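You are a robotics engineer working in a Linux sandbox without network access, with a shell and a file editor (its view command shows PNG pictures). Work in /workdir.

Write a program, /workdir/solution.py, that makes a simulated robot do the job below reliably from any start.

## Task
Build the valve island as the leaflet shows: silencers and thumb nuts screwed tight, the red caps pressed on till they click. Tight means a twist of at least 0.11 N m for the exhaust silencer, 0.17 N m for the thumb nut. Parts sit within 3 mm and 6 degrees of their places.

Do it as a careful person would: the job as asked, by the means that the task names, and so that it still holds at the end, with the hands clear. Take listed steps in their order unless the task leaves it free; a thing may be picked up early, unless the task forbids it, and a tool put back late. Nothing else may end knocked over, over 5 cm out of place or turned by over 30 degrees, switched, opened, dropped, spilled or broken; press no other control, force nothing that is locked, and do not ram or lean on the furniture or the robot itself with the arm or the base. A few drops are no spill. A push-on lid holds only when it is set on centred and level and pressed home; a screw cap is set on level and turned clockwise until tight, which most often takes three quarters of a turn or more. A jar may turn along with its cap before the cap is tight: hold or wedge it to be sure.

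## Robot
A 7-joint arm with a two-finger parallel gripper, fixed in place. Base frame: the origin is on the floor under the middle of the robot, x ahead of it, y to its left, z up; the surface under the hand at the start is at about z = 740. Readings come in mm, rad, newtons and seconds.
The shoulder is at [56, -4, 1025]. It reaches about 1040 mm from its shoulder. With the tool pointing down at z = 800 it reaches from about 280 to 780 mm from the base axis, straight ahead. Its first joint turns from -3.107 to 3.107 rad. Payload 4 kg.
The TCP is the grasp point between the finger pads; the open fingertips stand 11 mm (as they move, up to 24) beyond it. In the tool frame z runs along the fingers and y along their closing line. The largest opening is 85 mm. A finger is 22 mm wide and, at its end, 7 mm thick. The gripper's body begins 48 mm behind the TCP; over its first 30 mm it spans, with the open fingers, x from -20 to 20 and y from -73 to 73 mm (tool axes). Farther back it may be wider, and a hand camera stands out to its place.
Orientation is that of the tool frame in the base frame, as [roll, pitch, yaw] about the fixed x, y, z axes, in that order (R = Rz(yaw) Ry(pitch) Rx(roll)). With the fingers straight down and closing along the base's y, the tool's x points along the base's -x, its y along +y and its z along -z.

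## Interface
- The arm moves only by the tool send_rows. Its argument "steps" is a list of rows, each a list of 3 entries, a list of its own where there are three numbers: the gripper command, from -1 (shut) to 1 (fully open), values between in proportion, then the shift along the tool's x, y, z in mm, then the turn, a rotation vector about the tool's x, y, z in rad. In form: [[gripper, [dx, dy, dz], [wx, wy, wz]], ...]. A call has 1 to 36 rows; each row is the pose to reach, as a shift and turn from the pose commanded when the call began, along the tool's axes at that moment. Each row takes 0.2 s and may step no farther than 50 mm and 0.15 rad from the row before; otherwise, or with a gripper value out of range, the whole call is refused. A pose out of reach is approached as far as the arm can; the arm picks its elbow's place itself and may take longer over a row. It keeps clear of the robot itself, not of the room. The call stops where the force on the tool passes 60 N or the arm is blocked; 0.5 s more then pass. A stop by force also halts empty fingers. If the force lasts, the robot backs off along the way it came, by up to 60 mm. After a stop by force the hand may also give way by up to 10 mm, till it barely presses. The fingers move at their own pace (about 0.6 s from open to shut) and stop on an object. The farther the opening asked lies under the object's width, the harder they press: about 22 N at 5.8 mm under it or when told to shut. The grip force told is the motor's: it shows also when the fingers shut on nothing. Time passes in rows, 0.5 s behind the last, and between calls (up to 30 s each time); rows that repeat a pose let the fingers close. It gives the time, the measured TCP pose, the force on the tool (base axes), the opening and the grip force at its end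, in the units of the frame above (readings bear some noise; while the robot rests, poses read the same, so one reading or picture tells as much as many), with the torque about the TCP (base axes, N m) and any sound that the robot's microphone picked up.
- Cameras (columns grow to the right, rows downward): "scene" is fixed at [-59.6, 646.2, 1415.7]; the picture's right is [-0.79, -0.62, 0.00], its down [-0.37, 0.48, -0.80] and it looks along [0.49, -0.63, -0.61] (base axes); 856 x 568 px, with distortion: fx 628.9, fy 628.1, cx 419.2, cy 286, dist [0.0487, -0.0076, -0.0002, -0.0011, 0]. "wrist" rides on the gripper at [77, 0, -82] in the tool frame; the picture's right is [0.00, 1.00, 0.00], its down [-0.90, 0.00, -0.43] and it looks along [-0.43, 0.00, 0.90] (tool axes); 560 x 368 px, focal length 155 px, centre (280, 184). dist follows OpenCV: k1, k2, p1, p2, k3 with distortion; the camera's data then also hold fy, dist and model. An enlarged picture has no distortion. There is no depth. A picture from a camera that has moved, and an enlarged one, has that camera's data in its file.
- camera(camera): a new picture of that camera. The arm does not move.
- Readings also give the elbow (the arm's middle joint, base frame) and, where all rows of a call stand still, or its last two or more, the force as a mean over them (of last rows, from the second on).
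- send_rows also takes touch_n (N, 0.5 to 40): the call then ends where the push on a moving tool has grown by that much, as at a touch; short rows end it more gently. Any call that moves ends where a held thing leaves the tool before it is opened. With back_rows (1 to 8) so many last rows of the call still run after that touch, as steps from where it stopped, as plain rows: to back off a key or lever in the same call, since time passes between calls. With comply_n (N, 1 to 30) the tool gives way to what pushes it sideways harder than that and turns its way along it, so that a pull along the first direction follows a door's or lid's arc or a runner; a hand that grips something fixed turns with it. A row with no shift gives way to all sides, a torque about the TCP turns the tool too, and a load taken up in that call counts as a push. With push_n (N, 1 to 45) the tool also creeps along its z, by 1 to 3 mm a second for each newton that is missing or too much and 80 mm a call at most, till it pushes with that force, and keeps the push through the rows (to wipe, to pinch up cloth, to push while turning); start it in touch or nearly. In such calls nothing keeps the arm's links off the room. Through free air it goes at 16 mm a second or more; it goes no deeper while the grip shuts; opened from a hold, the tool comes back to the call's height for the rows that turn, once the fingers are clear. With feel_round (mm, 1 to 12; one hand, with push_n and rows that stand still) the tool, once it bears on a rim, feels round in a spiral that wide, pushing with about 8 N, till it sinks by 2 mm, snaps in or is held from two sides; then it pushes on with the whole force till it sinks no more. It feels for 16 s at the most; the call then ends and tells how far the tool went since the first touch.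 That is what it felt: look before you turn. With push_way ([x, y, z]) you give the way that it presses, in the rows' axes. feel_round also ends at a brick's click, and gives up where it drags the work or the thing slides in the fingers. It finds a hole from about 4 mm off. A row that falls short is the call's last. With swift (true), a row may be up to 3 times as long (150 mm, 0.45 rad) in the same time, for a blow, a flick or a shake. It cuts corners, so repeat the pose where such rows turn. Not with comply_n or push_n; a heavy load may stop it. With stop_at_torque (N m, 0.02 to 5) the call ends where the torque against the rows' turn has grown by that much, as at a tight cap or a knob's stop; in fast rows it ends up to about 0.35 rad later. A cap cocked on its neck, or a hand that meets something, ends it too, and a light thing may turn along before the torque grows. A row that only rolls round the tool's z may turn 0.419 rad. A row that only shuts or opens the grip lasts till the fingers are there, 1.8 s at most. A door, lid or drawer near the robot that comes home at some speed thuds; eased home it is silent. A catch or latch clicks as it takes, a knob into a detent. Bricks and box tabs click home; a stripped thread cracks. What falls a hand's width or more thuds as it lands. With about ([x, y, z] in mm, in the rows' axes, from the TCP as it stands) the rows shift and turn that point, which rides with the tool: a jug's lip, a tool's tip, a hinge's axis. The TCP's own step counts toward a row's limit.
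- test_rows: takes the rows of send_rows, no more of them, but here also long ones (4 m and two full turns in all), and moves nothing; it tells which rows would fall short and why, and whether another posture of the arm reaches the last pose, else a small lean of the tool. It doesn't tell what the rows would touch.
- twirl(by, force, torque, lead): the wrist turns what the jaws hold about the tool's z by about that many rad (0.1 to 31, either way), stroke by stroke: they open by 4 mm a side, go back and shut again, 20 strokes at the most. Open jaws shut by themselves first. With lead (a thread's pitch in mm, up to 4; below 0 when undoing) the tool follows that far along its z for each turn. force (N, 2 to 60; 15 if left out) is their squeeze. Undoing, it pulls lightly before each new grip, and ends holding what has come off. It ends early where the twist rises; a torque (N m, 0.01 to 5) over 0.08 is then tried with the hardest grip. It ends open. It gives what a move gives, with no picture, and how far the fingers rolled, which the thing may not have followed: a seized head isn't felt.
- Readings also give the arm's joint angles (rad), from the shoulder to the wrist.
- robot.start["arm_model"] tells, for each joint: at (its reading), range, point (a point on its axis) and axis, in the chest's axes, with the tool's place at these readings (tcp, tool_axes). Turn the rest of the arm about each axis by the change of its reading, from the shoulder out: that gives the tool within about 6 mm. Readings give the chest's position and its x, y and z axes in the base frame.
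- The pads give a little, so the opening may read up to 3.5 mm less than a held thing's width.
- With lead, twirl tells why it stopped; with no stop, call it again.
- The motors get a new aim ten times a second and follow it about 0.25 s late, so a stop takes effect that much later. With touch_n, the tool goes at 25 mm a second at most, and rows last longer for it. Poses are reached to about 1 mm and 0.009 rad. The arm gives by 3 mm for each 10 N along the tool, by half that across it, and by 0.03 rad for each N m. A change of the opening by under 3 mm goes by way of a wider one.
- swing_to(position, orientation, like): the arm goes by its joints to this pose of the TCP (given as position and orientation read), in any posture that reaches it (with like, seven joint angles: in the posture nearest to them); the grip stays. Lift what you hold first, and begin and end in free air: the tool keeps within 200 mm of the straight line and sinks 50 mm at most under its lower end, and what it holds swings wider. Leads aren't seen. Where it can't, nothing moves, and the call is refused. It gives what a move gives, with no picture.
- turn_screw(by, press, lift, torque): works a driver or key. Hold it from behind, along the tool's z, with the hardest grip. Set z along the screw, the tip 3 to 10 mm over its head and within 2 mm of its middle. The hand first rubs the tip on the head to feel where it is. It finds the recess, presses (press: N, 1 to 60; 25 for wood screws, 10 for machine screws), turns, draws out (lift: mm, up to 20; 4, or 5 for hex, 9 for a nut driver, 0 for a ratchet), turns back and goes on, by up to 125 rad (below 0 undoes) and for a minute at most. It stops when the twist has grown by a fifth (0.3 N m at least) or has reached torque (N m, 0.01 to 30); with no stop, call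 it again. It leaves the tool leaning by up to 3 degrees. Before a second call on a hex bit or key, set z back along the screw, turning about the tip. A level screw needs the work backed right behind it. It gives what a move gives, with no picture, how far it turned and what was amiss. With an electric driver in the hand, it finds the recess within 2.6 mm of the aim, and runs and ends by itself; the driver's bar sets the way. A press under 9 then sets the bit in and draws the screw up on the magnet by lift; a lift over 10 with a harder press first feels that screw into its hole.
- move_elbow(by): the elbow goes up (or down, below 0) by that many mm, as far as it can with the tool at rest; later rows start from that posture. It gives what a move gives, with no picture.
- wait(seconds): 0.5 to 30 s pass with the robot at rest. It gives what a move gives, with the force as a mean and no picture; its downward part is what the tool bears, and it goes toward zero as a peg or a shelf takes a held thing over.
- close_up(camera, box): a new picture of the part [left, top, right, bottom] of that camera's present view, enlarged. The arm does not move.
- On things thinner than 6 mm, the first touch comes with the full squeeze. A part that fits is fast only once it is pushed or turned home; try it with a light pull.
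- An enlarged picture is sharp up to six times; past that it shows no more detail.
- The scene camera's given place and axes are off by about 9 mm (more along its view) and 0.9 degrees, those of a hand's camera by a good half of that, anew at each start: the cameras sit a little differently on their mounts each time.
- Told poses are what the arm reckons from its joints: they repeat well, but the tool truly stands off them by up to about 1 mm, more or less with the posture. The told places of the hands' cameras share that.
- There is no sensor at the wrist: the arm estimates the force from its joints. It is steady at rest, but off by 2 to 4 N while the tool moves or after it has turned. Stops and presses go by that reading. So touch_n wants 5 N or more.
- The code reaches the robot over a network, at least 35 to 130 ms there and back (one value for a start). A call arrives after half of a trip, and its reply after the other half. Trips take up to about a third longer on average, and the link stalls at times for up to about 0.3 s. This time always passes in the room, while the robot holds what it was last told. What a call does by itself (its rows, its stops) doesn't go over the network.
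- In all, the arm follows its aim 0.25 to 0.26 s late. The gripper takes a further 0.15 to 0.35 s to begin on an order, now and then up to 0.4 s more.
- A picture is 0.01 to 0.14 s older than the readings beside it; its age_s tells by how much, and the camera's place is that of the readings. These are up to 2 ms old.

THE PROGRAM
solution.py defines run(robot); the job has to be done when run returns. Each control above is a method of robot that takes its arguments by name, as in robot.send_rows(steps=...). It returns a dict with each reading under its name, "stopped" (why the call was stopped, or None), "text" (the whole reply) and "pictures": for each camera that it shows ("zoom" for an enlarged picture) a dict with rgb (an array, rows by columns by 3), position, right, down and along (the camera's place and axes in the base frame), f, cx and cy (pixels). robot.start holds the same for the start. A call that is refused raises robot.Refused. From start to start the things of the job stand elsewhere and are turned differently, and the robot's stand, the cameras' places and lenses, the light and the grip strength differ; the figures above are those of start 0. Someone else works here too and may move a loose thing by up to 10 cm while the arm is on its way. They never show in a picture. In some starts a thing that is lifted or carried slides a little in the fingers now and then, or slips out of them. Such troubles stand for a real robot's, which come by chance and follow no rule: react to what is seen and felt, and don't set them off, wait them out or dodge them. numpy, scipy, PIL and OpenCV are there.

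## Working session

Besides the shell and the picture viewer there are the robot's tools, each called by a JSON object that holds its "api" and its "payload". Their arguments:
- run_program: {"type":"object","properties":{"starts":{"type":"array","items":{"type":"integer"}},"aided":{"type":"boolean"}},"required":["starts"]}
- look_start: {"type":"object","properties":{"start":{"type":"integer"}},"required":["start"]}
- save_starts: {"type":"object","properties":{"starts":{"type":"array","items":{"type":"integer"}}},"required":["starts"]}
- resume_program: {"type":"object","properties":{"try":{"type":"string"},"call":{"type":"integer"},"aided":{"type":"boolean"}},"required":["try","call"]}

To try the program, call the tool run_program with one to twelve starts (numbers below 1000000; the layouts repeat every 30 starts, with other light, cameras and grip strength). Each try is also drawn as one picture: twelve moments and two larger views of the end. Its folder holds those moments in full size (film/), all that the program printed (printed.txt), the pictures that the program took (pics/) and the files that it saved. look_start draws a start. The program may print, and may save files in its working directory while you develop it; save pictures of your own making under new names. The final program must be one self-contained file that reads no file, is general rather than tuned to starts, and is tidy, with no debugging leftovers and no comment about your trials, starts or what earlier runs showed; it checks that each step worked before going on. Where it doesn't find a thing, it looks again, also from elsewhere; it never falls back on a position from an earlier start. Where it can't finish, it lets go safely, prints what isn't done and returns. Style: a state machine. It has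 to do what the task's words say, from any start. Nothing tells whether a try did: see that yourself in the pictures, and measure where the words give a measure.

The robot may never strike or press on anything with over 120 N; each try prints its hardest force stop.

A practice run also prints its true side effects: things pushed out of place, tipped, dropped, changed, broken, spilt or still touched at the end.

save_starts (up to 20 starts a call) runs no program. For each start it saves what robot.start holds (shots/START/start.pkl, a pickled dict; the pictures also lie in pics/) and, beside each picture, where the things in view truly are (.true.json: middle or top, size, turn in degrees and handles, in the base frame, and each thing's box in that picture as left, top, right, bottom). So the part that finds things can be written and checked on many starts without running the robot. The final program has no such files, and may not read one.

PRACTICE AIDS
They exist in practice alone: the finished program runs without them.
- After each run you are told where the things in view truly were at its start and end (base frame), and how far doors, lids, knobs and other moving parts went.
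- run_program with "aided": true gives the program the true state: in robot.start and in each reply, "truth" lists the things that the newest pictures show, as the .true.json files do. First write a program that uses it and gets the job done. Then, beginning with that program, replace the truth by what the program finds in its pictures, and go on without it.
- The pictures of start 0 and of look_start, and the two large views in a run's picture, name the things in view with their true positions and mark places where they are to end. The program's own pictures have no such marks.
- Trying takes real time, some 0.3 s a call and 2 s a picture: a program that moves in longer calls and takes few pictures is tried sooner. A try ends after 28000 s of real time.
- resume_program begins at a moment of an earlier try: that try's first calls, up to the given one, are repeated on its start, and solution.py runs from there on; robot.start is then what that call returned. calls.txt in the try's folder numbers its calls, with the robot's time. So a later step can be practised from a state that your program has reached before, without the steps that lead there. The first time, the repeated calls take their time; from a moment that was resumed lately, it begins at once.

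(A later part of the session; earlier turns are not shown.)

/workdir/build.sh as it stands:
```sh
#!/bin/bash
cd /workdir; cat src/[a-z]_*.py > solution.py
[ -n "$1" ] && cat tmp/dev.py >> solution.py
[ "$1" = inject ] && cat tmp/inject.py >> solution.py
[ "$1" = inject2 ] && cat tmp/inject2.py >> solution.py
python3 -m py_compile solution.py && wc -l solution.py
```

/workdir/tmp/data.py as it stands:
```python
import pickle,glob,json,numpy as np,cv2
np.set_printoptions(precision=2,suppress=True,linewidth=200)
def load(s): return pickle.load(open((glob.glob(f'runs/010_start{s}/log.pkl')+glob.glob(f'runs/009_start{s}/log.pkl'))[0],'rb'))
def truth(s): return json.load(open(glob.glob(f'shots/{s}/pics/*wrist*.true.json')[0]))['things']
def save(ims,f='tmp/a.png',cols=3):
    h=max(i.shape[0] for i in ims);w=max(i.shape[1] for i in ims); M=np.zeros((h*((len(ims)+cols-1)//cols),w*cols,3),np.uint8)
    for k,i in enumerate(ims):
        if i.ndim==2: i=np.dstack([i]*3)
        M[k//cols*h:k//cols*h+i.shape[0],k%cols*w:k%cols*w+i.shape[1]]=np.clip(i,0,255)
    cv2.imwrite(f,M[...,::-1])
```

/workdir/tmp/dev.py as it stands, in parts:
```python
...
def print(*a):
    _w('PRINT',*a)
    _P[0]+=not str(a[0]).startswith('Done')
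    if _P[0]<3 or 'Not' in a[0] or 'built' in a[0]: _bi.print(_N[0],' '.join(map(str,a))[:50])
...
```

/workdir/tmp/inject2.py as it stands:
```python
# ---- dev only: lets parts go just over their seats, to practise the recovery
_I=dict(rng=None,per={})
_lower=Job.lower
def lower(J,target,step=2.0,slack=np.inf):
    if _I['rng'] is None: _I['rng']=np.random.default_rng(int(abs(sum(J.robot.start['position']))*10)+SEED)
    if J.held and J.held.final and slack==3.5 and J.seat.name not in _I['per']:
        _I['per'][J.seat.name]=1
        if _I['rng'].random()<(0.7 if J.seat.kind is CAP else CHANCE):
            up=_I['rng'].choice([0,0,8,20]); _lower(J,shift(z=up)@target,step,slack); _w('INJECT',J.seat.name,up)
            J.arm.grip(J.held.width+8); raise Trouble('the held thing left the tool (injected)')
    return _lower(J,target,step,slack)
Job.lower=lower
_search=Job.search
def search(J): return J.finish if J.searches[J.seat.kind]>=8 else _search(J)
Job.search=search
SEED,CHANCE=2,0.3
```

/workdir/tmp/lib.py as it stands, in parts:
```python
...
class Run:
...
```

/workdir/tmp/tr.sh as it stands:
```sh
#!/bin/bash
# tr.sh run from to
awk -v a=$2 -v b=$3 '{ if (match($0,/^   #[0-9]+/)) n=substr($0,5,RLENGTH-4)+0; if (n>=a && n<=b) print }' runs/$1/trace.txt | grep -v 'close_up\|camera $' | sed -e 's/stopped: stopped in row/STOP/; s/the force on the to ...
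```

{"api": "run_program", "payload": {"starts": [96,1050,1086], "aided": true}}

```text
start 96: the program ran to its end; ended at 66 s after 35 calls; force stops 0; side effects: none; picture: runs/025_start96/film.png
truly, at the start (base frame, mm): green air valve middle [349.0, 235.0, 771.0], turned -170.0 degrees; solenoid coil middle [49.0, 539.0, 752.0], turned -62.0 degrees; green air valve middle [118.0, 592.0, 750.0], turned 0.0 degrees; solenoid coil middle [62.0, 371.0, 752.0], turned 121.0 degrees; orange air valve middle [135.0, 480.0, 775.0], turned 128.0 degrees; solenoid coil middle [211.0, 693.0, 752.0], turned -166.0 degrees; orange air valve middle [283.0, 181.0, 771.0], turned -137.0 degrees; solenoid coil middle [423.0, 671.0, 752.0], turned 10.0 degrees; blanking block middle [652.0, 79.0, 754.0], turned 83.0 degrees; clamp bar middle [737.0, 125.0, 760.0], turned -63.0 degrees; coil cap middle [511.0, 423.0, 746.0], turned -82.0 degrees; coil cap middle [499.0, 356.0, 746.0], turned -105.0 degrees; coil cap middle [303.0, 657.0, 746.0], turned -129.0 degrees; coil cap middle [237.0, 468.0, 750.0], turned -166.0 degrees; exhaust silencer middle [648.0, 247.0, 761.0], turned 38.0 degrees; thumb nut middle [841.0, -34.0, 749.0], turned 134.0 degrees
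truly, at the end (base frame, mm): green air valve middle [349.0, 235.0, 771.0], turned -170.0 degrees; green air valve middle [118.0, 592.0, 750.0], turned 0.0 degrees; solenoid coil middle [62.0, 371.0, 752.0], turned 121.0 degrees; orange air valve middle [135.0, 480.0, 775.0], turned 128.0 degrees; solenoid coil middle [211.0, 693.0, 752.0], turned -166.0 degrees; orange air valve middle [283.0, 181.0, 771.0], turned -137.0 degrees; solenoid coil middle [423.0, 671.0, 752.0], turned 10.0 degrees; blanking block middle [652.0, 79.0, 754.0], turned 83.0 degrees; clamp bar middle [737.0, 125.0, 760.0], turned -63.0 degrees; coil cap middle [511.0, 423.0, 746.0], turned -82.0 degrees; coil cap middle [499.0, 356.0, 746.0], turned -105.0 degrees; coil cap middle [303.0, 657.0, 746.0], turned -129.0 degrees; coil cap middle [237.0, 468.0, 750.0], turned -166.0 degrees; exhaust silencer middle [648.0, 247.0, 761.0], turned 38.0 degrees; thumb nut middle [841.0, -34.0, 749.0], turned 134.0 degrees; exhaust silencer middle [769.0, 214.0, 761.0], turned -172.0 degrees
35 Not done: silencer in port 1, silencer in port 2,

start 1050: the program ran to its end; ended at 64 s after 34 calls; force stops 0; side effects: none; picture: runs/025_start1050/film.png
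truly, at the start (base frame, mm): green air valve middle [286.0, 63.0, 771.0], turned 58.0 degrees; solenoid coil middle [583.0, 130.0, 756.0], turned 28.0 degrees; green air valve middle [533.0, 179.0, 775.0], turned -114.0 degrees; solenoid coil middle [552.0, 410.0, 752.0], turned -54.0 degrees; orange air valve middle [412.0, 207.0, 775.0], turned 79.0 degrees; solenoid coil middle [582.0, 14.0, 752.0], turned 86.0 degrees; orange air valve middle [355.0, -7.0, 771.0], turned -43.0 degrees; solenoid coil middle [326.0, 382.0, 752.0], turned -115.0 degrees; blanking block middle [392.0, -499.0, 754.0], turned 6.0 degrees; clamp bar middle [509.0, -410.0, 760.0], turned -58.0 degrees; coil cap middle [611.0, 202.0, 750.0], turned -82.0 degrees; coil cap middle [609.0, 249.0, 750.0], turned 105.0 degrees; coil cap middle [759.0, 137.0, 746.0], turned 176.0 degrees; coil cap middle [627.0, 383.0, 746.0], turned -83.0 degrees; exhaust silencer middle [619.0, -243.0, 761.0], turned -159.0 degrees; thumb nut middle [482.0, -617.0, 749.0], turned -120.0 degrees
truly, at the end (base frame, mm): green air valve middle [286.0, 63.0, 771.0], turned 58.0 degrees; solenoid coil middle [583.0, 130.0, 756.0], turned 28.0 degrees; green air valve middle [533.0, 179.0, 775.0], turned -114.0 degrees; solenoid coil middle [552.0, 410.0, 752.0], turned -54.0 degrees; orange air valve middle [412.0, 207.0, 775.0], turned 79.0 degrees; solenoid coil middle [582.0, 14.0, 752.0], turned 86.0 degrees; orange air valve middle [355.0, -7.0, 771.0], turned -43.0 degrees; solenoid coil middle [326.0, 382.0, 752.0], turned -115.0 degrees; blanking block middle [392.0, -499.0, 754.0], turned 6.0 degrees; clamp bar middle [509.0, -410.0, 760.0], turned -58.0 degrees; coil cap middle [611.0, 202.0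, 750.0], turned -82.0 degrees; coil cap middle [609.0, 249.0, 750.0], turned 105.0 degrees; coil cap middle [759.0, 137.0, 746.0], turned 176.0 degrees; coil cap middle [627.0, 383.0, 746.0], turned -83.0 degrees; exhaust silencer middle [619.0, -243.0, 761.0], turned -159.0 degrees; thumb nut middle [482.0, -617.0, 749.0], turned -120.0 degrees
34 Not done: silencer in port 1, silencer in port 2,

start 1086: the program ran to its end; ended at 59 s after 35 calls; force stops 0; side effects: none; picture: runs/025_start1086/film.png
truly, at the start (base frame, mm): green air valve middle [349.0, 235.0, 771.0], turned -170.0 degrees; solenoid coil middle [49.0, 539.0, 752.0], turned -62.0 degrees; green air valve middle [118.0, 592.0, 750.0], turned 0.0 degrees; solenoid coil middle [62.0, 371.0, 752.0], turned 121.0 degrees; orange air valve middle [135.0, 480.0, 775.0], turned 128.0 degrees; solenoid coil middle [211.0, 693.0, 752.0], turned -166.0 degrees; orange air valve middle [283.0, 181.0, 771.0], turned -137.0 degrees; solenoid coil middle [423.0, 671.0, 752.0], turned 10.0 degrees; blanking block middle [652.0, 79.0, 754.0], turned 83.0 degrees; clamp bar middle [737.0, 125.0, 760.0], turned -63.0 degrees; coil cap middle [511.0, 423.0, 746.0], turned -82.0 degrees; coil cap middle [499.0, 356.0, 746.0], turned -105.0 degrees; coil cap middle [303.0, 657.0, 746.0], turned -129.0 degrees; coil cap middle [237.0, 468.0, 750.0], turned -166.0 degrees; exhaust silencer middle [648.0, 247.0, 761.0], turned 38.0 degrees; thumb nut middle [841.0, -34.0, 749.0], turned 134.0 degrees
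truly, at the end (base frame, mm): green air valve middle [349.0, 235.0, 771.0], turned -170.0 degrees; solenoid coil middle [49.0, 539.0, 752.0], turned -62.0 degrees; green air valve middle [118.0, 592.0, 750.0], turned 0.0 degrees; solenoid coil middle [62.0, 371.0, 752.0], turned 121.0 degrees; orange air valve middle [135.0, 480.0, 775.0], turned 128.0 degrees; solenoid coil middle [211.0, 693.0, 752.0], turned -166.0 degrees; orange air valve middle [283.0, 181.0, 771.0], turned -137.0 degrees; solenoid coil middle [423.0, 671.0, 752.0], turned 10.0 degrees; blanking block middle [652.0, 79.0, 754.0], turned 83.0 degrees; clamp bar middle [737.0, 125.0, 760.0], turned -63.0 degrees; coil cap middle [511.0, 423.0, 746.0], turned -82.0 degrees; coil cap middle [499.0, 356.0, 746.0], turned -105.0 degrees; coil cap middle [303.0, 657.0, 746.0], turned -129.0 degrees; coil cap middle [237.0, 468.0, 750.0], turned -166.0 degrees; exhaust silencer middle [648.0, 247.0, 761.0], turned 38.0 degrees; thumb nut middle [841.0, -34.0, 749.0], turned 134.0 degrees
35 Not done: silencer in port 1, silencer in port 2,
```

```bash
cd /workdir; for s in 96 1050 1086; do tmp/tr.sh 025_start$s 0 9 130; grep -E 'CAL|PRINT' runs/025_start$s/trace.txt | cut -c1-100; done; cat > tmp/q.py <<'E'
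exec(open('tmp/lib.py').read())
for s in (96,1050):
  R=Run('025_start%d'%s)
  for n in range(0,4):
    c=R.calls[n]
    if c[0] in('camera','close_up'): continue
    print(n,c[0],np.round(c[2]['position']),np.round(c[2]['joint angles'],2),c[2].get('stopped'))
E
python3 tmp/q.py; for s in 93 97 99 109; do grep -A8 '^press' runs/020_start$s/trace.txt | grep -E 'STOP|push_n|heard' | cut -c1-150| sed 's/stopped: stopped in row//; s/the force on the tool changed by as much as was ask//'; done | head -30; grep -h '^PRINT' runs/020_start{93,97,99,109}/trace.txt | grep -v Done: | sort | uniq -c
```

```text
unfold [] cpu 1 
   #1 t5 21  [507.9,-5.3,1096.2] gap 85.1 F [1.0,2.1,-0.9] j3 2.25 j7 0.04
   #2 t6 2  [510.1,-0.6,1100.9] gap 85.1 F [0.2,2.6,0.0] j3 2.30 j7 -0.22
   #3 t13 swing 0 {'position': [510.373932278578,-0.5237321081634277,1100.0251618503041],'like': [8.422275222920285e-17,0.32868298
locate [] cpu 1 
calibrate [] cpu 2 
   #5 t16 7  [-22.7,0.2,189.6] gap 85.1 F [0.0,1.8,-0.5] j3 0.06 j7 -1.30
   #7 t18 3  [20.2,1.1,150.4] gap 85.1 F [0.2,3.0,-1.1] j3 -0.03 j7 -0.94
   #9 t21 13  [-38.1,-35.3,124.4] gap 85.1 F [0.7,0.7,0.0] j3 -0.17 j7 -0.29
  CAL 5 [0.9, 4.0, -10.9] [0.006, -0.007, -0.007] misfit 0.36
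PRINT Not done: silencer in port 1, silencer in port 2, green valve in pocket 1, green valve in pock
unfold [] cpu 1 
   #1 t5 21  [505.5,-4.2,1099.7] gap 85.1 F [-3.6,-7.0,2.0] j3 2.23 j7 0.04
   #2 t6 2  [510.4,-0.5,1100.4] gap 85.1 F [-2.6,-7.5,2.2] j3 2.31 j7 -0.22
   #3 t13 swing 0 {'position': [510.2617394095765,-0.1709210327372972,1100.5182634824093],'like': [8.422849420103545e-17,0.3287424
locate [] cpu 1 
calibrate [] cpu 2 
   #5 t17 11  [-22.8,-0.9,190.2] gap 85.1 F [-1.8,-4.5,2.1] j3 0.34 j7 -1.21
   #7 t18 3  [19.7,0.3,149.2] gap 85.1 F [-2.3,-4.7,2.2] j3 0.27 j7 -0.74
   #9 t21 13  [-39.4,-36.3,123.8] gap 85.1 F [-2.4,-7.6,2.0] j3 0.10 j7 -0.26
  CAL 5 [2.6, -2.0, -12.4] [-0.001, -0.0, 0.008] misfit 0.36
PRINT Not done: silencer in port 1, silencer in port 2, green valve in pocket 1, green valve in pock
locate [] cpu 1 
calibrate [] cpu 2 
   #2 t6 20  [42.7,-46.1,210.7] gap 85.1 F [0.9,0.2,1.3] j3 -0.81 j7 -0.43
   #3 t8 8  [-22.1,0.2,189.5] gap 85.1 F [0.2,1.7,2.1] j3 -0.50 j7 -1.57
   #4 t9 move_ 0 {'by': 200} [-22.1,-0.2,189.7] gap 85.1 F [1.2,2.1,1.0] j3 -0.31 j7 -1.48
   #6 t10 3  [19.6,-0.3,150.7] gap 85.1 F [0.6,0.3,1.3] j3 -0.40 j7 -1.16
   #7 t12 move_ 0 {'by': 200} [20.8,0.1,150.2] gap 85.1 F [0.9,0.9,1.4] j3 -0.23 j7 -1.07
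   #9 t15 13  [-38.9,-36.0,124.0] gap 85.1 F [0.4,1.7,1.0] j3 -0.35 j7 -0.40
  CAL 5 [-3.8, -2.1, -4.7] [0.004, -0.004, 0.006] misfit 0.68
PRINT Not done: silencer in port 1, silencer in port 2, green valve in pocket 1, green valve in pock
0 start [ 474.  -51. 1061.] [ 2.14 -0.78  1.44  1.53  0.78  1.7   2.5 ] None
1 send_rows [ 508.   -5. 1096.] [ 2.52 -0.42  2.25  1.32  0.32  1.55  0.04] None
2 send_rows [ 510.   -1. 1101.] [ 2.56 -0.41  2.3   1.31  0.3   1.56 -0.22] None
3 swing_to [ 510.   -1. 1100.] [ 0.    0.33  0.01  1.28 -0.    1.53  0.01] None
0 start [ 458.  -44. 1083.] [ 2.12 -0.76  1.37  1.52  0.75  1.74  2.48] None
1 send_rows [ 506.   -4. 1100.] [ 2.51 -0.42  2.23  1.32  0.32  1.56  0.04] None
2 send_rows [ 510.   -0. 1100.] [ 2.56 -0.4   2.31  1.31  0.3   1.55 -0.22] None
3 swing_to [ 510.   -0. 1100.] [ 0.01  0.33  0.02  1.29 -0.01  1.52  0.01] None
   #553 t1323 send_ 11 {'touch_n': 7} [-69.9, 13.4, 90.8] gap 0.0 F [0.4, -0.7, 2.5] j3 0.18 j7 -1.46  11: the force on the too
   #554 t1325 send_ 8 {'push_n': 25} [-69.8, 13.5, 90.5] gap 0.0 F [-3.6, -4.8, 21.9] j3 0.17 j7 -1.46
   #589 t1376 send_ 10 {'touch_n': 7} [-34.8, 13.6, 90.8] gap 0.0 F [0.0, 0.3, 1.6] j3 0.21 j7 -1.37  10: the force on the tool
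   #590 t1379 send_ 8 {'push_n': 25} [-34.7, 13.7, 90.4] gap 0.0 F [-2.9, -2.2, 21.6] j3 0.21 j7 -1.36
   #619 t1421 send_ 10 {'touch_n': 7} [35.2, 13.6, 90.6] gap 0.0 F [-1.6, 0.3, 2.7] j3 0.18 j7 -1.24  10: the force on the tool
   #620 t1423 send_ 8 {'push_n': 25} [35.3, 13.7, 90.2] gap 0.0 F [-4.5, -2.1, 21.7] j3 0.18 j7 -1.24
   #488 t1198 send_ 10 {'touch_n': 7} [-70.1, 13.1, 91.0] gap 0.0 F [-0.2, -0.2, 0.1] j3 0.27 j7 -1.40  10: the force on the to
   #489 t1200 send_ 8 {'push_n': 25} [-70.1, 13.2, 90.6] gap 0.0 F [-4.6, -4.9, 21.1] j3 0.27 j7 -1.40
   #520 t1239 send_ 10 {'touch_n': 7} [-34.8, 12.9, 90.9] gap 0.0 F [0.8, -0.5, 0.6] j3 0.32 j7 -1.31  10: the force on the too
   #521 t1241 send_ 8 {'push_n': 25} [-34.7, 13.3, 90.5] gap 0.0 F [-4.9, -4.7, 21.3] j3 0.31 j7 -1.31
   #567 t1303 send_ 10 {'touch_n': 7} [69.8, 13.0, 91.0] gap 0.0 F [-0.5, 0.2, 0.9] j3 0.30 j7 -1.13  10: the force on the tool
   #568 t1305 send_ 8 {'push_n': 25} [70.1, 13.4, 90.6] gap 0.0 F [-6.3, -3.3, 21.5] j3 0.30 j7 -1.13
   #455 t1184 send_ 11 {'touch_n': 7} [-69.8, 13.6, 91.1] gap 0.0 F [0.5, -0.4, -0.3] j3 0.34 j7 -1.46  11: the force on the to
   #456 t1186 send_ 8 {'push_n': 25} [-69.7, 13.7, 90.8] gap 0.0 F [-6.9, -1.7, 21.8] j3 0.34 j7 -1.46
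   #488 t1229 send_ 11 {'touch_n': 7} [-34.8, 13.3, 91.2] gap 0.0 F [-0.9, 0.5, 0.2] j3 0.32 j7 -1.41  10: the force on the too
   #489 t1231 send_ 8 {'push_n': 25} [-34.9, 13.7, 90.8] gap 0.0 F [-5.1, -0.4, 21.8] j3 0.32 j7 -1.41
   #632 t1443 send_ 10 {'touch_n': 7} [35.7, 14.3, 92.2] gap 0.0 F [-0.4, 0.3, 0.8] j3 0.39 j7 -0.97  9: the force on the tool 
   #633 t1445 send_ 8 {'push_n': 25} [35.8, 14.5, 91.8] gap 0.0 F [-4.4, 1.4, 21.5] j3 0.39 j7 -0.96
   #702 t1548 send_ 10 {'touch_n': 7} [70.5, 14.1, 92.0] gap 0.0 F [-0.7, 0.8, 1.2] j3 0.36 j7 -0.93  10: the force on the tool
   #703 t1550 send_ 8 {'push_n': 25} [70.7, 14.5, 91.6] gap 0.0 F [-6.1, 3.1, 22.0] j3 0.36 j7 -0.92
      4 PRINT The valve island is built.
      1 PRINT carry: stopped in row 9: the held thing left the tool; the commanded pose is now the measured one
      1 PRINT check: the green valve in pocket 4 is not in its place
      1 PRINT check: the red cap on valve 2 is not in its place
      1 PRINT grip: the coil is not between the fingers
      1 PRINT grip: the thumb nut is not between the fingers
     27 PRINT insert: the held thing left the tool (injected)
      1 PRINT set_down: stopped in row 9: the held thing left the tool; the commanded pose is now the measured one
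```

```bash
cd /workdir; for s in 93 97 99 109; do echo $s $(grep -c 'heard: .*snap' runs/020_start$s/trace.txt); done; ./build.sh dev
```

```text
93 4
97 4
99 4
109 4
2268 solution.py
```

{"api": "run_program", "payload": {"starts": [96,1050,1091,1032,1117,1069,1030,1023,1059,1125,1112,1115]}}

```text
start 96: the program ran to its end; ended at 1188 s after 438 calls; force stops 0; side effects: none; picture: runs/026_start96/film.png
truly, at the start (base frame, mm): green air valve middle [349.0, 235.0, 771.0], turned -170.0 degrees; solenoid coil middle [49.0, 539.0, 752.0], turned -62.0 degrees; green air valve middle [118.0, 592.0, 750.0], turned 0.0 degrees; solenoid coil middle [62.0, 371.0, 752.0], turned 121.0 degrees; orange air valve middle [135.0, 480.0, 775.0], turned 128.0 degrees; solenoid coil middle [211.0, 693.0, 752.0], turned -166.0 degrees; orange air valve middle [283.0, 181.0, 771.0], turned -137.0 degrees; solenoid coil middle [423.0, 671.0, 752.0], turned 10.0 degrees; blanking block middle [652.0, 79.0, 754.0], turned 83.0 degrees; clamp bar middle [737.0, 125.0, 760.0], turned -63.0 degrees; coil cap middle [511.0, 423.0, 746.0], turned -82.0 degrees; coil cap middle [499.0, 356.0, 746.0], turned -105.0 degrees; coil cap middle [303.0, 657.0, 746.0], turned -129.0 degrees; coil cap middle [237.0, 468.0, 750.0], turned -166.0 degrees; exhaust silencer middle [648.0, 247.0, 761.0], turned 38.0 degrees; thumb nut middle [841.0, -34.0, 749.0], turned 134.0 degrees
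truly, at the end (base frame, mm): green air valve middle [430.0, 298.0, 802.0], turned -45.0 degrees; solenoid coil middle [49.0, 539.0, 752.0], turned -62.0 degrees; green air valve middle [504.0, 224.0, 802.0], turned -45.0 degrees; solenoid coil middle [62.0, 371.0, 752.0], turned 121.0 degrees; orange air valve middle [529.0, 199.0, 802.0], turned -45.0 degrees; solenoid coil middle [211.0, 693.0, 752.0], turned -166.0 degrees; orange air valve middle [455.0, 273.0, 802.0], turned -45.0 degrees; solenoid coil middle [423.0, 671.0, 752.0], turned 10.0 degrees; blanking block middle [480.0, 249.0, 785.0], turned -45.0 degrees; clamp bar middle [470.0, 239.0, 803.0], turned -45.0 degrees; coil cap middle [511.0, 423.0, 746.0], turned -82.0 degrees; coil cap middle [499.0, 356.0, 746.0], turned -105.0 degrees; coil cap middle [303.0, 657.0, 746.0], turned -129.0 degrees; coil cap middle [237.0, 468.0, 750.0], turned -166.0 degrees; exhaust silencer middle [386.0, 353.0, 784.0], turned 58.0 degrees; thumb nut middle [541.0, 168.0, 816.0], turned -170.0 degrees
376 pick: the arm fell short
383 pick: the arm fell short
438 Not done: coil on valve 1, coil on valve 2, coil o

start 1050: the program ran to its end; ended at 1288 s after 568 calls; force stops 0; side effects: none; picture: runs/026_start1050/film.png
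truly, at the start (base frame, mm): green air valve middle [286.0, 63.0, 771.0], turned 58.0 degrees; solenoid coil middle [583.0, 130.0, 756.0], turned 28.0 degrees; green air valve middle [533.0, 179.0, 775.0], turned -114.0 degrees; solenoid coil middle [552.0, 410.0, 752.0], turned -54.0 degrees; orange air valve middle [412.0, 207.0, 775.0], turned 79.0 degrees; solenoid coil middle [582.0, 14.0, 752.0], turned 86.0 degrees; orange air valve middle [355.0, -7.0, 771.0], turned -43.0 degrees; solenoid coil middle [326.0, 382.0, 752.0], turned -115.0 degrees; blanking block middle [392.0, -499.0, 754.0], turned 6.0 degrees; clamp bar middle [509.0, -410.0, 760.0], turned -58.0 degrees; coil cap middle [611.0, 202.0, 750.0], turned -82.0 degrees; coil cap middle [609.0, 249.0, 750.0], turned 105.0 degrees; coil cap middle [759.0, 137.0, 746.0], turned 176.0 degrees; coil cap middle [627.0, 383.0, 746.0], turned -83.0 degrees; exhaust silencer middle [619.0, -243.0, 761.0], turned -159.0 degrees; thumb nut middle [482.0, -617.0, 749.0], turned -120.0 degrees
truly, at the end (base frame, mm): green air valve middle [464.0, -43.0, 802.0], turned -90.0 degrees; solenoid coil middle [478.0, -78.0, 811.0], turned -47.0 degrees; green air valve middle [464.0, -148.0, 802.0], turned -90.0 degrees; solenoid coil middle [478.0, -183.0, 811.0], turned 168.0 degrees; orange air valve middle [464.0, -78.0, 802.0], turned -90.0 degrees; solenoid coil middle [477.0, -43.0, 811.0], turned 41.0 degrees; orange air valve middle [464.0, -183.0, 802.0], turned -90.0 degrees; solenoid coil middle [477.0, -148.0, 811.0], turned 140.0 degrees; blanking block middle [464.0, -113.0, 785.0], turned -90.0 degrees; clamp bar middle [450.0, -113.0, 803.0], turned -90.0 degrees; coil cap middle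 [477.0, -43.0, 831.0], turned -98.0 degrees; coil cap middle [477.0, -78.0, 831.0], turned -1.0 degrees; coil cap middle [477.0, -148.0, 831.0], turned 161.0 degrees; coil cap middle [477.0, -183.0, 831.0], turned 156.0 degrees; exhaust silencer middle [472.0, -253.0, 784.0], turned -159.0 degrees; thumb nut middle [450.0, -214.0, 816.0], turned -72.0 degrees
163 carry: stopped in row 9: the held thing left the t
568 The valve island is built.

start 1091: the program ran to its end; ended at 1178 s after 495 calls; force stops 0; side effects: none; picture: runs/026_start1091/film.png
truly, at the start (base frame, mm): green air valve middle [324.0, 55.0, 771.0], turned 166.0 degrees; solenoid coil middle [341.0, 305.0, 756.0], turned -138.0 degrees; green air valve middle [510.0, 298.0, 775.0], turned 111.0 degrees; solenoid coil middle [589.0, 113.0, 752.0], turned 49.0 degrees; orange air valve middle [432.0, 291.0, 775.0], turned 93.0 degrees; solenoid coil middle [660.0, 312.0, 752.0], turned 1.0 degrees; orange air valve middle [301.0, 194.0, 771.0], turned -10.0 degrees; solenoid coil middle [387.0, 342.0, 756.0], turned -150.0 degrees; blanking block middle [450.0, -406.0, 754.0], turned -27.0 degrees; clamp bar middle [668.0, -331.0, 760.0], turned -102.0 degrees; coil cap middle [419.0, 517.0, 746.0], turned 115.0 degrees; coil cap middle [561.0, 69.0, 746.0], turned -89.0 degrees; coil cap middle [474.0, 521.0, 746.0], turned 13.0 degrees; coil cap middle [553.0, 174.0, 746.0], turned 133.0 degrees; exhaust silencer middle [566.0, -221.0, 761.0], turned -5.0 degrees; thumb nut middle [388.0, -39.0, 749.0], turned 175.0 degrees
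truly, at the end (base frame, mm): green air valve middle [464.0, 57.0, 802.0], turned -90.0 degrees; solenoid coil middle [478.0, 22.0, 811.0], turned -123.0 degrees; green air valve middle [465.0, -48.0, 802.0], turned -90.0 degrees; solenoid coil middle [477.0, 58.0, 811.0], turned -11.0 degrees; orange air valve middle [465.0, -83.0, 802.0], turned -90.0 degrees; solenoid coil middle [478.0, -83.0, 811.0], turned 31.0 degrees; orange air valve middle [465.0, 22.0, 802.0], turned -89.0 degrees; solenoid coil middle [478.0, -48.0, 811.0], turned 120.0 degrees; blanking block middle [465.0, -13.0, 785.0], turned -90.0 degrees; clamp bar middle [451.0, -14.0, 803.0], turned -90.0 degrees; coil cap middle [478.0, -48.0, 831.0], turned 55.0 degrees; coil cap middle [477.0, 57.0, 831.0], turned -104.0 degrees; coil cap middle [478.0, -83.0, 831.0], turned -92.0 degrees; coil cap middle [478.0, 22.0, 831.0], turned 162.0 degrees; exhaust silencer middle [473.0, -153.0, 784.0], turned 14.0 degrees; thumb nut middle [450.0, 88.0, 816.0], turned 102.0 degrees
495 The valve island is built.

start 1032: the program ran to its end; ended at 1325 s after 597 calls; force stops 0; side effects: none; picture: runs/026_start1032/film.png
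truly, at the start (base frame, mm): green air valve middle [304.0, 591.0, 775.0], turned 90.0 degrees; solenoid coil middle [357.0, 506.0, 756.0], turned -59.0 degrees; green air valve middle [135.0, 648.0, 771.0], turned 17.0 degrees; solenoid coil middle [570.0, 446.0, 752.0], turned -4.0 degrees; orange air valve middle [463.0, 276.0, 771.0], turned -1.0 degrees; solenoid coil middle [193.0, 700.0, 752.0], turned 5.0 degrees; orange air valve middle [663.0, 386.0, 771.0], turned -112.0 degrees; solenoid coil middle [500.0, 526.0, 752.0], turned -132.0 degrees; blanking block middle [761.0, 95.0, 754.0], turned -169.0 degrees; clamp bar middle [848.0, 141.0, 760.0], turned -20.0 degrees; coil cap middle [663.0, 492.0, 746.0], turned -176.0 degrees; coil cap middle [328.0, 339.0, 746.0], turned 132.0 degrees; coil cap middle [465.0, 687.0, 746.0], turned 103.0 degrees; coil cap middle [416.0, 211.0, 746.0], turned -97.0 degrees; exhaust silencer middle [742.0, 264.0, 761.0], turned -1.0 degrees; thumb nut middle [503.0, 125.0, 749.0], turned 155.0 degrees
truly, at the end (base frame, mm): green air valve middle [501.0, 369.0, 802.0], turned -45.0 degrees; solenoid coil middle [585.0, 304.0, 811.0], turned 166.0 degrees; green air valve middle [575.0, 295.0, 802.0], turned -45.0 degrees; solenoid coil middle [510.0, 378.0, 811.0], turned -124.0 degrees; orange air valve middle [526.0, 344.0, 802.0], turned -45.0 degrees; solenoid coil middle [609.0, 279.0, 811.0], turned 154.0 degrees; orange air valve middle [600.0, 270.0, 802.0], turned -45.0 degrees; solenoid coil middle [536.0, 354.0, 811.0], turned 167.0 degrees; blanking block middle [550.0, 320.0, 785.0], turned 135.0 degrees; clamp bar middle [541.0, 310.0, 803.0], turned -45.0 degrees; coil cap middle [584.0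, 304.0, 831.0], turned -176.0 degrees; coil cap middle [510.0, 378.0, 831.0], turned 86.0 degrees; coil cap middle [609.0, 279.0, 831.0], turned 13.0 degrees; coil cap middle [535.0, 353.0, 831.0], turned -142.0 degrees; exhaust silencer middle [457.0, 424.0, 784.0], turned -103.0 degrees; thumb nut middle [469.0, 381.0, 816.0], turned 111.0 degrees
597 The valve island is built.

start 1117: the program ran to its end; ended at 1293 s after 556 calls; force stops 0; side effects: none; picture: runs/026_start1117/film.png
truly, at the start (base frame, mm): green air valve middle [246.0, 511.0, 775.0], turned 43.0 degrees; solenoid coil middle [571.0, 505.0, 752.0], turned 124.0 degrees; green air valve middle [297.0, 365.0, 771.0], turned 109.0 degrees; solenoid coil middle [223.0, 441.0, 756.0], turned -105.0 degrees; orange air valve middle [253.0, 304.0, 771.0], turned -78.0 degrees; solenoid coil middle [269.0, 665.0, 756.0], turned 145.0 degrees; orange air valve middle [86.0, 652.0, 771.0], turned -57.0 degrees; solenoid coil middle [612.0, 281.0, 752.0], turned 39.0 degrees; blanking block middle [666.0, 274.0, 754.0], turned -41.0 degrees; clamp bar middle [782.0, 119.0, 760.0], turned -33.0 degrees; coil cap middle [225.0, 600.0, 750.0], turned 3.0 degrees; coil cap middle [152.0, 385.0, 746.0], turned 13.0 degrees; coil cap middle [384.0, 312.0, 746.0], turned 147.0 degrees; coil cap middle [106.0, 532.0, 750.0], turned -122.0 degrees; exhaust silencer middle [486.0, 175.0, 761.0], turned -143.0 degrees; thumb nut middle [523.0, 425.0, 749.0], turned -108.0 degrees
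truly, at the end (base frame, mm): green air valve middle [504.0, 295.0, 802.0], turned -45.0 degrees; solenoid coil middle [439.0, 379.0, 811.0], turned 12.0 degrees; green air valve middle [430.0, 369.0, 802.0], turned -45.0 degrees; solenoid coil middle [514.0, 304.0, 811.0], turned 106.0 degrees; orange air valve middle [455.0, 345.0, 802.0], turned -45.0 degrees; solenoid coil middle [539.0, 279.0, 811.0], turned 176.0 degrees; orange air valve middle [529.0, 270.0, 802.0], turned -45.0 degrees; solenoid coil middle [464.0, 354.0, 811.0], turned -6.0 degrees; blanking block middle [479.0, 320.0, 785.0], turned -45.0 degrees; clamp bar middle [469.0, 309.0, 803.0], turned -45.0 degrees; coil cap middle [513.0, 304.0, 831.0], turned -27.0 degrees; coil cap middle [464.0, 354.0, 831.0], turned -76.0 degrees; coil cap middle [439.0, 378.0, 831.0], turned 147.0 degrees; coil cap middle [538.0, 279.0, 831.0], turned 178.0 degrees; exhaust silencer middle [386.0, 424.0, 784.0], turned -111.0 degrees; thumb nut middle [398.0, 381.0, 816.0], turned 151.0 degrees
556 The valve island is built.

start 1069: the program ran to its end; ended at 782 s after 388 calls; force stops 0; side effects: none; picture: runs/026_start1069/film.png
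truly, at the start (base frame, mm): green air valve middle [287.0, 182.0, 771.0], turned 101.0 degrees; solenoid coil middle [536.0, 187.0, 756.0], turned 22.0 degrees; green air valve middle [507.0, 426.0, 771.0], turned -25.0 degrees; solenoid coil middle [270.0, 320.0, 752.0], turned -86.0 degrees; orange air valve middle [444.0, 191.0, 775.0], turned -78.0 degrees; solenoid coil middle [561.0, 315.0, 756.0], turned 24.0 degrees; orange air valve middle [303.0, 14.0, 771.0], turned 82.0 degrees; solenoid coil middle [357.0, 238.0, 756.0], turned -117.0 degrees; blanking block middle [310.0, -189.0, 754.0], turned -91.0 degrees; clamp bar middle [594.0, -417.0, 760.0], turned -94.0 degrees; coil cap middle [555.0, 402.0, 746.0], turned -70.0 degrees; coil cap middle [646.0, 276.0, 746.0], turned -129.0 degrees; coil cap middle [593.0, 244.0, 750.0], turned 80.0 degrees; coil cap middle [368.0, 140.0, 750.0], turned -53.0 degrees; exhaust silencer middle [316.0, -147.0, 761.0], turned -115.0 degrees; thumb nut middle [534.0, -262.0, 749.0], turned 159.0 degrees
truly, at the end (base frame, mm): green air valve middle [465.0, -148.0, 802.0], turned -90.0 degrees; solenoid coil middle [536.0, 187.0, 756.0], turned 22.0 degrees; green air valve middle [466.0, -43.0, 802.0], turned -90.0 degrees; solenoid coil middle [270.0, 320.0, 752.0], turned -86.0 degrees; orange air valve middle [465.0, -182.0, 802.0], turned -90.0 degrees; solenoid coil middle [561.0, 315.0, 756.0], turned 24.0 degrees; orange air valve middle [465.0, -78.0, 802.0], turned -90.0 degrees; solenoid coil middle [357.0, 238.0, 756.0], turned -117.0 degrees; blanking block middle [590.0, -152.0, 754.0], turned -82.0 degrees; clamp bar middle [594.0, -417.0, 760.0], turned -94.0 degrees; coil cap middle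 [555.0, 402.0, 746.0], turned -70.0 degrees; coil cap middle [646.0, 276.0, 746.0], turned -129.0 degrees; coil cap middle [593.0, 244.0, 750.0], turned 80.0 degrees; coil cap middle [368.0, 140.0, 750.0], turned -53.0 degrees; exhaust silencer middle [473.0, 27.0, 784.0], turned -48.0 degrees; thumb nut middle [534.0, -262.0, 749.0], turned 159.0 degrees
254 carry: stopped in row 13: the held thing left the 
277 check: the blanking block in pocket 3 is not in it
388 Not done: blanking block in pocket 3, clamp bar on

start 1030: the program ran to its end; ended at 1232 s after 528 calls; force stops 0; side effects: none; picture: runs/026_start1030/film.png
truly, at the start (base frame, mm): green air valve middle [116.0, 835.0, 771.0], turned -75.0 degrees; solenoid coil middle [65.0, 576.0, 756.0], turned -156.0 degrees; green air valve middle [258.0, 298.0, 771.0], turned 0.0 degrees; solenoid coil middle [83.0, 628.0, 756.0], turned -98.0 degrees; orange air valve middle [219.0, 370.0, 771.0], turned 154.0 degrees; solenoid coil middle [142.0, 544.0, 756.0], turned -110.0 degrees; orange air valve middle [348.0, 227.0, 771.0], turned 171.0 degrees; solenoid coil middle [-63.0, 630.0, 752.0], turned 47.0 degrees; blanking block middle [564.0, 147.0, 754.0], turned -60.0 degrees; clamp bar middle [635.0, 219.0, 760.0], turned -71.0 degrees; coil cap middle [368.0, 512.0, 746.0], turned -75.0 degrees; coil cap middle [76.0, 377.0, 746.0], turned -61.0 degrees; coil cap middle [174.0, 677.0, 750.0], turned 106.0 degrees; coil cap middle [210.0, 558.0, 750.0], turned 81.0 degrees; exhaust silencer middle [511.0, 177.0, 761.0], turned 57.0 degrees; thumb nut middle [496.0, 373.0, 749.0], turned 25.0 degrees
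truly, at the end (base frame, mm): green air valve middle [398.0, 331.0, 802.0], turned -45.0 degrees; solenoid coil middle [358.0, 390.0, 811.0], turned -140.0 degrees; green air valve middle [324.0, 405.0, 802.0], turned -45.0 degrees; solenoid coil middle [408.0, 340.0, 811.0], turned 170.0 degrees; orange air valve middle [349.0, 380.0, 802.0], turned -45.0 degrees; solenoid coil middle [333.0, 414.0, 811.0], turned 175.0 degrees; orange air valve middle [423.0, 306.0, 802.0], turned -45.0 degrees; solenoid coil middle [432.0, 315.0, 811.0], turned 47.0 degrees; blanking block middle [373.0, 355.0, 785.0], turned 135.0 degrees; clamp bar middle [363.0, 345.0, 803.0], turned -45.0 degrees; coil cap middle [333.0, 414.0, 831.0], turned -46.0 degrees; coil cap middle [408.0, 340.0, 831.0], turned -107.0 degrees; coil cap middle [432.0, 315.0, 831.0], turned 137.0 degrees; coil cap middle [358.0, 389.0, 831.0], turned 111.0 degrees; exhaust silencer middle [478.0, 262.0, 784.0], turned -3.0 degrees; thumb nut middle [292.0, 416.0, 816.0], turned -14.0 degrees
528 The valve island is built.

start 1023: the program ran to its end; ended at 1418 s after 625 calls; force stops 0; side effects: none; picture: runs/026_start1023/film.png
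truly, at the start (base frame, mm): green air valve middle [173.0, 602.0, 775.0], turned -64.0 degrees; solenoid coil middle [123.0, 731.0, 752.0], turned -96.0 degrees; green air valve middle [143.0, 327.0, 771.0], turned 100.0 degrees; solenoid coil middle [383.0, 683.0, 752.0], turned -57.0 degrees; orange air valve middle [231.0, 242.0, 771.0], turned 157.0 degrees; solenoid coil middle [421.0, 428.0, 752.0], turned -121.0 degrees; orange air valve middle [558.0, 362.0, 771.0], turned -145.0 degrees; solenoid coil middle [283.0, 340.0, 752.0], turned 175.0 degrees; blanking block middle [655.0, 335.0, 754.0], turned -160.0 degrees; clamp bar middle [710.0, 49.0, 760.0], turned -60.0 degrees; coil cap middle [41.0, 507.0, 750.0], turned 75.0 degrees; coil cap middle [159.0, 487.0, 750.0], turned -32.0 degrees; coil cap middle [117.0, 585.0, 750.0], turned -58.0 degrees; coil cap middle [38.0, 568.0, 746.0], turned -135.0 degrees; exhaust silencer middle [583.0, 141.0, 761.0], turned -179.0 degrees; thumb nut middle [360.0, 211.0, 749.0], turned 21.0 degrees
truly, at the end (base frame, mm): green air valve middle [469.0, 259.0, 802.0], turned -45.0 degrees; solenoid coil middle [503.0, 244.0, 811.0], turned 72.0 degrees; green air valve middle [394.0, 333.0, 802.0], turned -45.0 degrees; solenoid coil middle [478.0, 268.0, 811.0], turned -102.0 degrees; orange air valve middle [494.0, 235.0, 802.0], turned -45.0 degrees; solenoid coil middle [404.0, 342.0, 811.0], turned -166.0 degrees; orange air valve middle [419.0, 308.0, 802.0], turned -45.0 degrees; solenoid coil middle [428.0, 318.0, 811.0], turned 100.0 degrees; blanking block middle [444.0, 284.0, 785.0], turned 135.0 degrees; clamp bar middle [434.0, 273.0, 803.0], turned -45.0 degrees; coil cap middle [478.0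, 268.0, 831.0], turned 31.0 degrees; coil cap middle [404.0, 342.0, 831.0], turned -62.0 degrees; coil cap middle [428.0, 318.0, 831.0], turned -161.0 degrees; coil cap middle [503.0, 244.0, 831.0], turned 105.0 degrees; exhaust silencer middle [351.0, 388.0, 784.0], turned 7.0 degrees; thumb nut middle [506.0, 202.0, 816.0], turned 19.0 degrees
118 set_down: stopped in row 25: the held thing left t
625 The valve island is built.

start 1059: the program ran to its end; ended at 1405 s after 613 calls; force stops 0; side effects: none; picture: runs/026_start1059/film.png
truly, at the start (base frame, mm): green air valve middle [610.0, 39.0, 771.0], turned -60.0 degrees; solenoid coil middle [570.0, 231.0, 756.0], turned 120.0 degrees; green air valve middle [395.0, 45.0, 771.0], turned -5.0 degrees; solenoid coil middle [598.0, 415.0, 756.0], turned -44.0 degrees; orange air valve middle [376.0, 511.0, 771.0], turned 69.0 degrees; solenoid coil middle [340.0, 56.0, 752.0], turned -109.0 degrees; orange air valve middle [679.0, 52.0, 771.0], turned 131.0 degrees; solenoid coil middle [402.0, -106.0, 752.0], turned 150.0 degrees; blanking block middle [328.0, -160.0, 754.0], turned -2.0 degrees; clamp bar middle [702.0, -285.0, 760.0], turned -94.0 degrees; coil cap middle [700.0, 320.0, 746.0], turned 20.0 degrees; coil cap middle [413.0, 99.0, 746.0], turned 95.0 degrees; coil cap middle [600.0, 494.0, 746.0], turned 175.0 degrees; coil cap middle [407.0, 326.0, 750.0], turned -176.0 degrees; exhaust silencer middle [587.0, -213.0, 761.0], turned -30.0 degrees; thumb nut middle [499.0, -449.0, 749.0], turned 138.0 degrees
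truly, at the end (base frame, mm): green air valve middle [515.0, 57.0, 802.0], turned -90.0 degrees; solenoid coil middle [528.0, 57.0, 811.0], turned 44.0 degrees; green air valve middle [515.0, -47.0, 802.0], turned -90.0 degrees; solenoid coil middle [528.0, -83.0, 811.0], turned -18.0 degrees; orange air valve middle [515.0, -83.0, 802.0], turned -90.0 degrees; solenoid coil middle [528.0, -48.0, 811.0], turned -163.0 degrees; orange air valve middle [515.0, 22.0, 802.0], turned -90.0 degrees; solenoid coil middle [528.0, 22.0, 811.0], turned -136.0 degrees; blanking block middle [515.0, -13.0, 785.0], turned -90.0 degrees; clamp bar middle [501.0, -13.0, 803.0], turned -90.0 degrees; coil cap middle [528.0, -47.0, 831.0], turned -10.0 degrees; coil cap middle [528.0, 57.0, 831.0], turned 79.0 degrees; coil cap middle [528.0, -83.0, 831.0], turned 69.0 degrees; coil cap middle [528.0, 22.0, 831.0], turned -131.0 degrees; exhaust silencer middle [523.0, -153.0, 784.0], turned -58.0 degrees; thumb nut middle [501.0, -114.0, 816.0], turned -128.0 degrees
123 set_down: stopped in row 9: the held thing left th
457 carry: stopped in row 8: the held thing left the t
613 The valve island is built.

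start 1125: the program ran to its end; ended at 1257 s after 526 calls; force stops 0; side effects: none; picture: runs/026_start1125/film.png
truly, at the start (base frame, mm): green air valve middle [233.0, 693.0, 775.0], turned -114.0 degrees; solenoid coil middle [236.0, 619.0, 756.0], turned 93.0 degrees; green air valve middle [330.0, 399.0, 771.0], turned 66.0 degrees; solenoid coil middle [439.0, 564.0, 752.0], turned -13.0 degrees; orange air valve middle [101.0, 738.0, 771.0], turned -122.0 degrees; solenoid coil middle [173.0, 620.0, 756.0], turned -80.0 degrees; orange air valve middle [239.0, 395.0, 771.0], turned 127.0 degrees; solenoid coil middle [270.0, 732.0, 756.0], turned 152.0 degrees; blanking block middle [617.0, 67.0, 754.0], turned -27.0 degrees; clamp bar middle [700.0, 294.0, 760.0], turned -38.0 degrees; coil cap middle [133.0, 636.0, 750.0], turned 32.0 degrees; coil cap middle [67.0, 703.0, 746.0], turned 146.0 degrees; coil cap middle [169.0, 479.0, 746.0], turned 163.0 degrees; coil cap middle [11.0, 589.0, 746.0], turned 10.0 degrees; exhaust silencer middle [723.0, 90.0, 761.0], turned -152.0 degrees; thumb nut middle [509.0, 522.0, 749.0], turned 92.0 degrees
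truly, at the end (base frame, mm): green air valve middle [469.0, 401.0, 802.0], turned -45.0 degrees; solenoid coil middle [428.0, 460.0, 811.0], turned 123.0 degrees; green air valve middle [394.0, 475.0, 802.0], turned -46.0 degrees; solenoid coil middle [404.0, 484.0, 811.0], turned -74.0 degrees; orange air valve middle [493.0, 376.0, 802.0], turned -45.0 degrees; solenoid coil middle [478.0, 410.0, 811.0], turned -155.0 degrees; orange air valve middle [419.0, 451.0, 802.0], turned -45.0 degrees; solenoid coil middle [503.0, 385.0, 811.0], turned -178.0 degrees; blanking block middle [444.0, 425.0, 785.0], turned 135.0 degrees; clamp bar middle [434.0, 415.0, 803.0], turned 135.0 degrees; coil cap middle [428.0, 460.0, 831.0], turned 47.0 degrees; coil cap middle [503.0, 385.0, 831.0], turned 42.0 degrees; coil cap middle [403.0, 484.0, 831.0], turned 133.0 degrees; coil cap middle [478.0, 410.0, 831.0], turned -35.0 degrees; exhaust silencer middle [548.0, 332.0, 784.0], turned -131.0 degrees; thumb nut middle [363.0, 487.0, 816.0], turned 0.0 degrees
526 The valve island is built.

start 1112: the program ran to its end; ended at 1269 s after 539 calls; force stops 0; side effects: none; picture: runs/026_start1112/film.png
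truly, at the start (base frame, mm): green air valve middle [236.0, 248.0, 771.0], turned -90.0 degrees; solenoid coil middle [456.0, 511.0, 752.0], turned 72.0 degrees; green air valve middle [235.0, 386.0, 771.0], turned 21.0 degrees; solenoid coil middle [105.0, 375.0, 752.0], turned 158.0 degrees; orange air valve middle [122.0, 563.0, 775.0], turned 137.0 degrees; solenoid coil middle [543.0, 405.0, 752.0], turned -27.0 degrees; orange air valve middle [-30.0, 604.0, 750.0], turned -24.0 degrees; solenoid coil middle [161.0, 650.0, 756.0], turned 47.0 degrees; blanking block middle [524.0, -50.0, 754.0], turned -92.0 degrees; clamp bar middle [633.0, 84.0, 760.0], turned -39.0 degrees; coil cap middle [188.0, 810.0, 746.0], turned -173.0 degrees; coil cap middle [136.0, 617.0, 750.0], turned 130.0 degrees; coil cap middle [160.0, 701.0, 750.0], turned -144.0 degrees; coil cap middle [384.0, 471.0, 746.0], turned 28.0 degrees; exhaust silencer middle [450.0, 156.0, 761.0], turned -31.0 degrees; thumb nut middle [360.0, 234.0, 749.0], turned -141.0 degrees
truly, at the end (base frame, mm): green air valve middle [433.0, 295.0, 802.0], turned -45.0 degrees; solenoid coil middle [368.0, 379.0, 811.0], turned 26.0 degrees; green air valve middle [359.0, 369.0, 802.0], turned -45.0 degrees; solenoid coil middle [442.0, 305.0, 811.0], turned -7.0 degrees; orange air valve middle [384.0, 344.0, 802.0], turned -45.0 degrees; solenoid coil middle [393.0, 354.0, 811.0], turned 33.0 degrees; orange air valve middle [459.0, 270.0, 802.0], turned -45.0 degrees; solenoid coil middle [468.0, 279.0, 811.0], turned 2.0 degrees; blanking block middle [408.0, 319.0, 785.0], turned -45.0 degrees; clamp bar middle [399.0, 309.0, 803.0], turned -45.0 degrees; coil cap middle [468.0, 279.0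, 831.0], turned 109.0 degrees; coil cap middle [393.0, 354.0, 831.0], turned 145.0 degrees; coil cap middle [443.0, 304.0, 831.0], turned -153.0 degrees; coil cap middle [368.0, 378.0, 831.0], turned 13.0 degrees; exhaust silencer middle [513.0, 226.0, 784.0], turned -13.0 degrees; thumb nut middle [327.0, 381.0, 816.0], turned 169.0 degrees
539 The valve island is built.

start 1115: the program ran to its end; ended at 1172 s after 501 calls; force stops 0; side effects: none; picture: runs/026_start1115/film.png
truly, at the start (base frame, mm): green air valve middle [608.0, 1.0, 771.0], turned -108.0 degrees; solenoid coil middle [587.0, -54.0, 752.0], turned -118.0 degrees; green air valve middle [555.0, 137.0, 775.0], turned -10.0 degrees; solenoid coil middle [640.0, 165.0, 752.0], turned 75.0 degrees; orange air valve middle [361.0, -178.0, 771.0], turned -147.0 degrees; solenoid coil middle [436.0, 133.0, 756.0], turned -9.0 degrees; orange air valve middle [287.0, 254.0, 771.0], turned 35.0 degrees; solenoid coil middle [650.0, 60.0, 752.0], turned 42.0 degrees; blanking block middle [473.0, -345.0, 754.0], turned 148.0 degrees; clamp bar middle [571.0, -426.0, 760.0], turned -80.0 degrees; coil cap middle [653.0, 211.0, 746.0], turned 99.0 degrees; coil cap middle [295.0, -30.0, 746.0], turned -5.0 degrees; coil cap middle [497.0, 382.0, 746.0], turned 163.0 degrees; coil cap middle [520.0, 287.0, 750.0], turned -93.0 degrees; exhaust silencer middle [567.0, -137.0, 761.0], turned 41.0 degrees; thumb nut middle [327.0, -355.0, 749.0], turned -145.0 degrees
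truly, at the end (base frame, mm): green air valve middle [465.0, -43.0, 802.0], turned -90.0 degrees; solenoid coil middle [478.0, -43.0, 811.0], turned -163.0 degrees; green air valve middle [465.0, -148.0, 802.0], turned -90.0 degrees; solenoid coil middle [478.0, -182.0, 811.0], turned -31.0 degrees; orange air valve middle [465.0, -78.0, 802.0], turned -90.0 degrees; solenoid coil middle [478.0, -77.0, 811.0], turned -84.0 degrees; orange air valve middle [465.0, -183.0, 802.0], turned -90.0 degrees; solenoid coil middle [478.0, -148.0, 811.0], turned -2.0 degrees; blanking block middle [465.0, -113.0, 785.0], turned 90.0 degrees; clamp bar middle [451.0, -113.0, 803.0], turned -90.0 degrees; coil cap middle [478.0, -78.0, 831.0], turned 23.0 degrees; coil cap middle [478.0, -43.0, 831.0], turned -6.0 degrees; coil cap middle [478.0, -183.0, 831.0], turned 57.0 degrees; coil cap middle [478.0, -148.0, 831.0], turned -123.0 degrees; exhaust silencer middle [473.0, -253.0, 784.0], turned 25.0 degrees; thumb nut middle [451.0, -12.0, 816.0], turned -149.0 degrees
501 The valve island is built.
```

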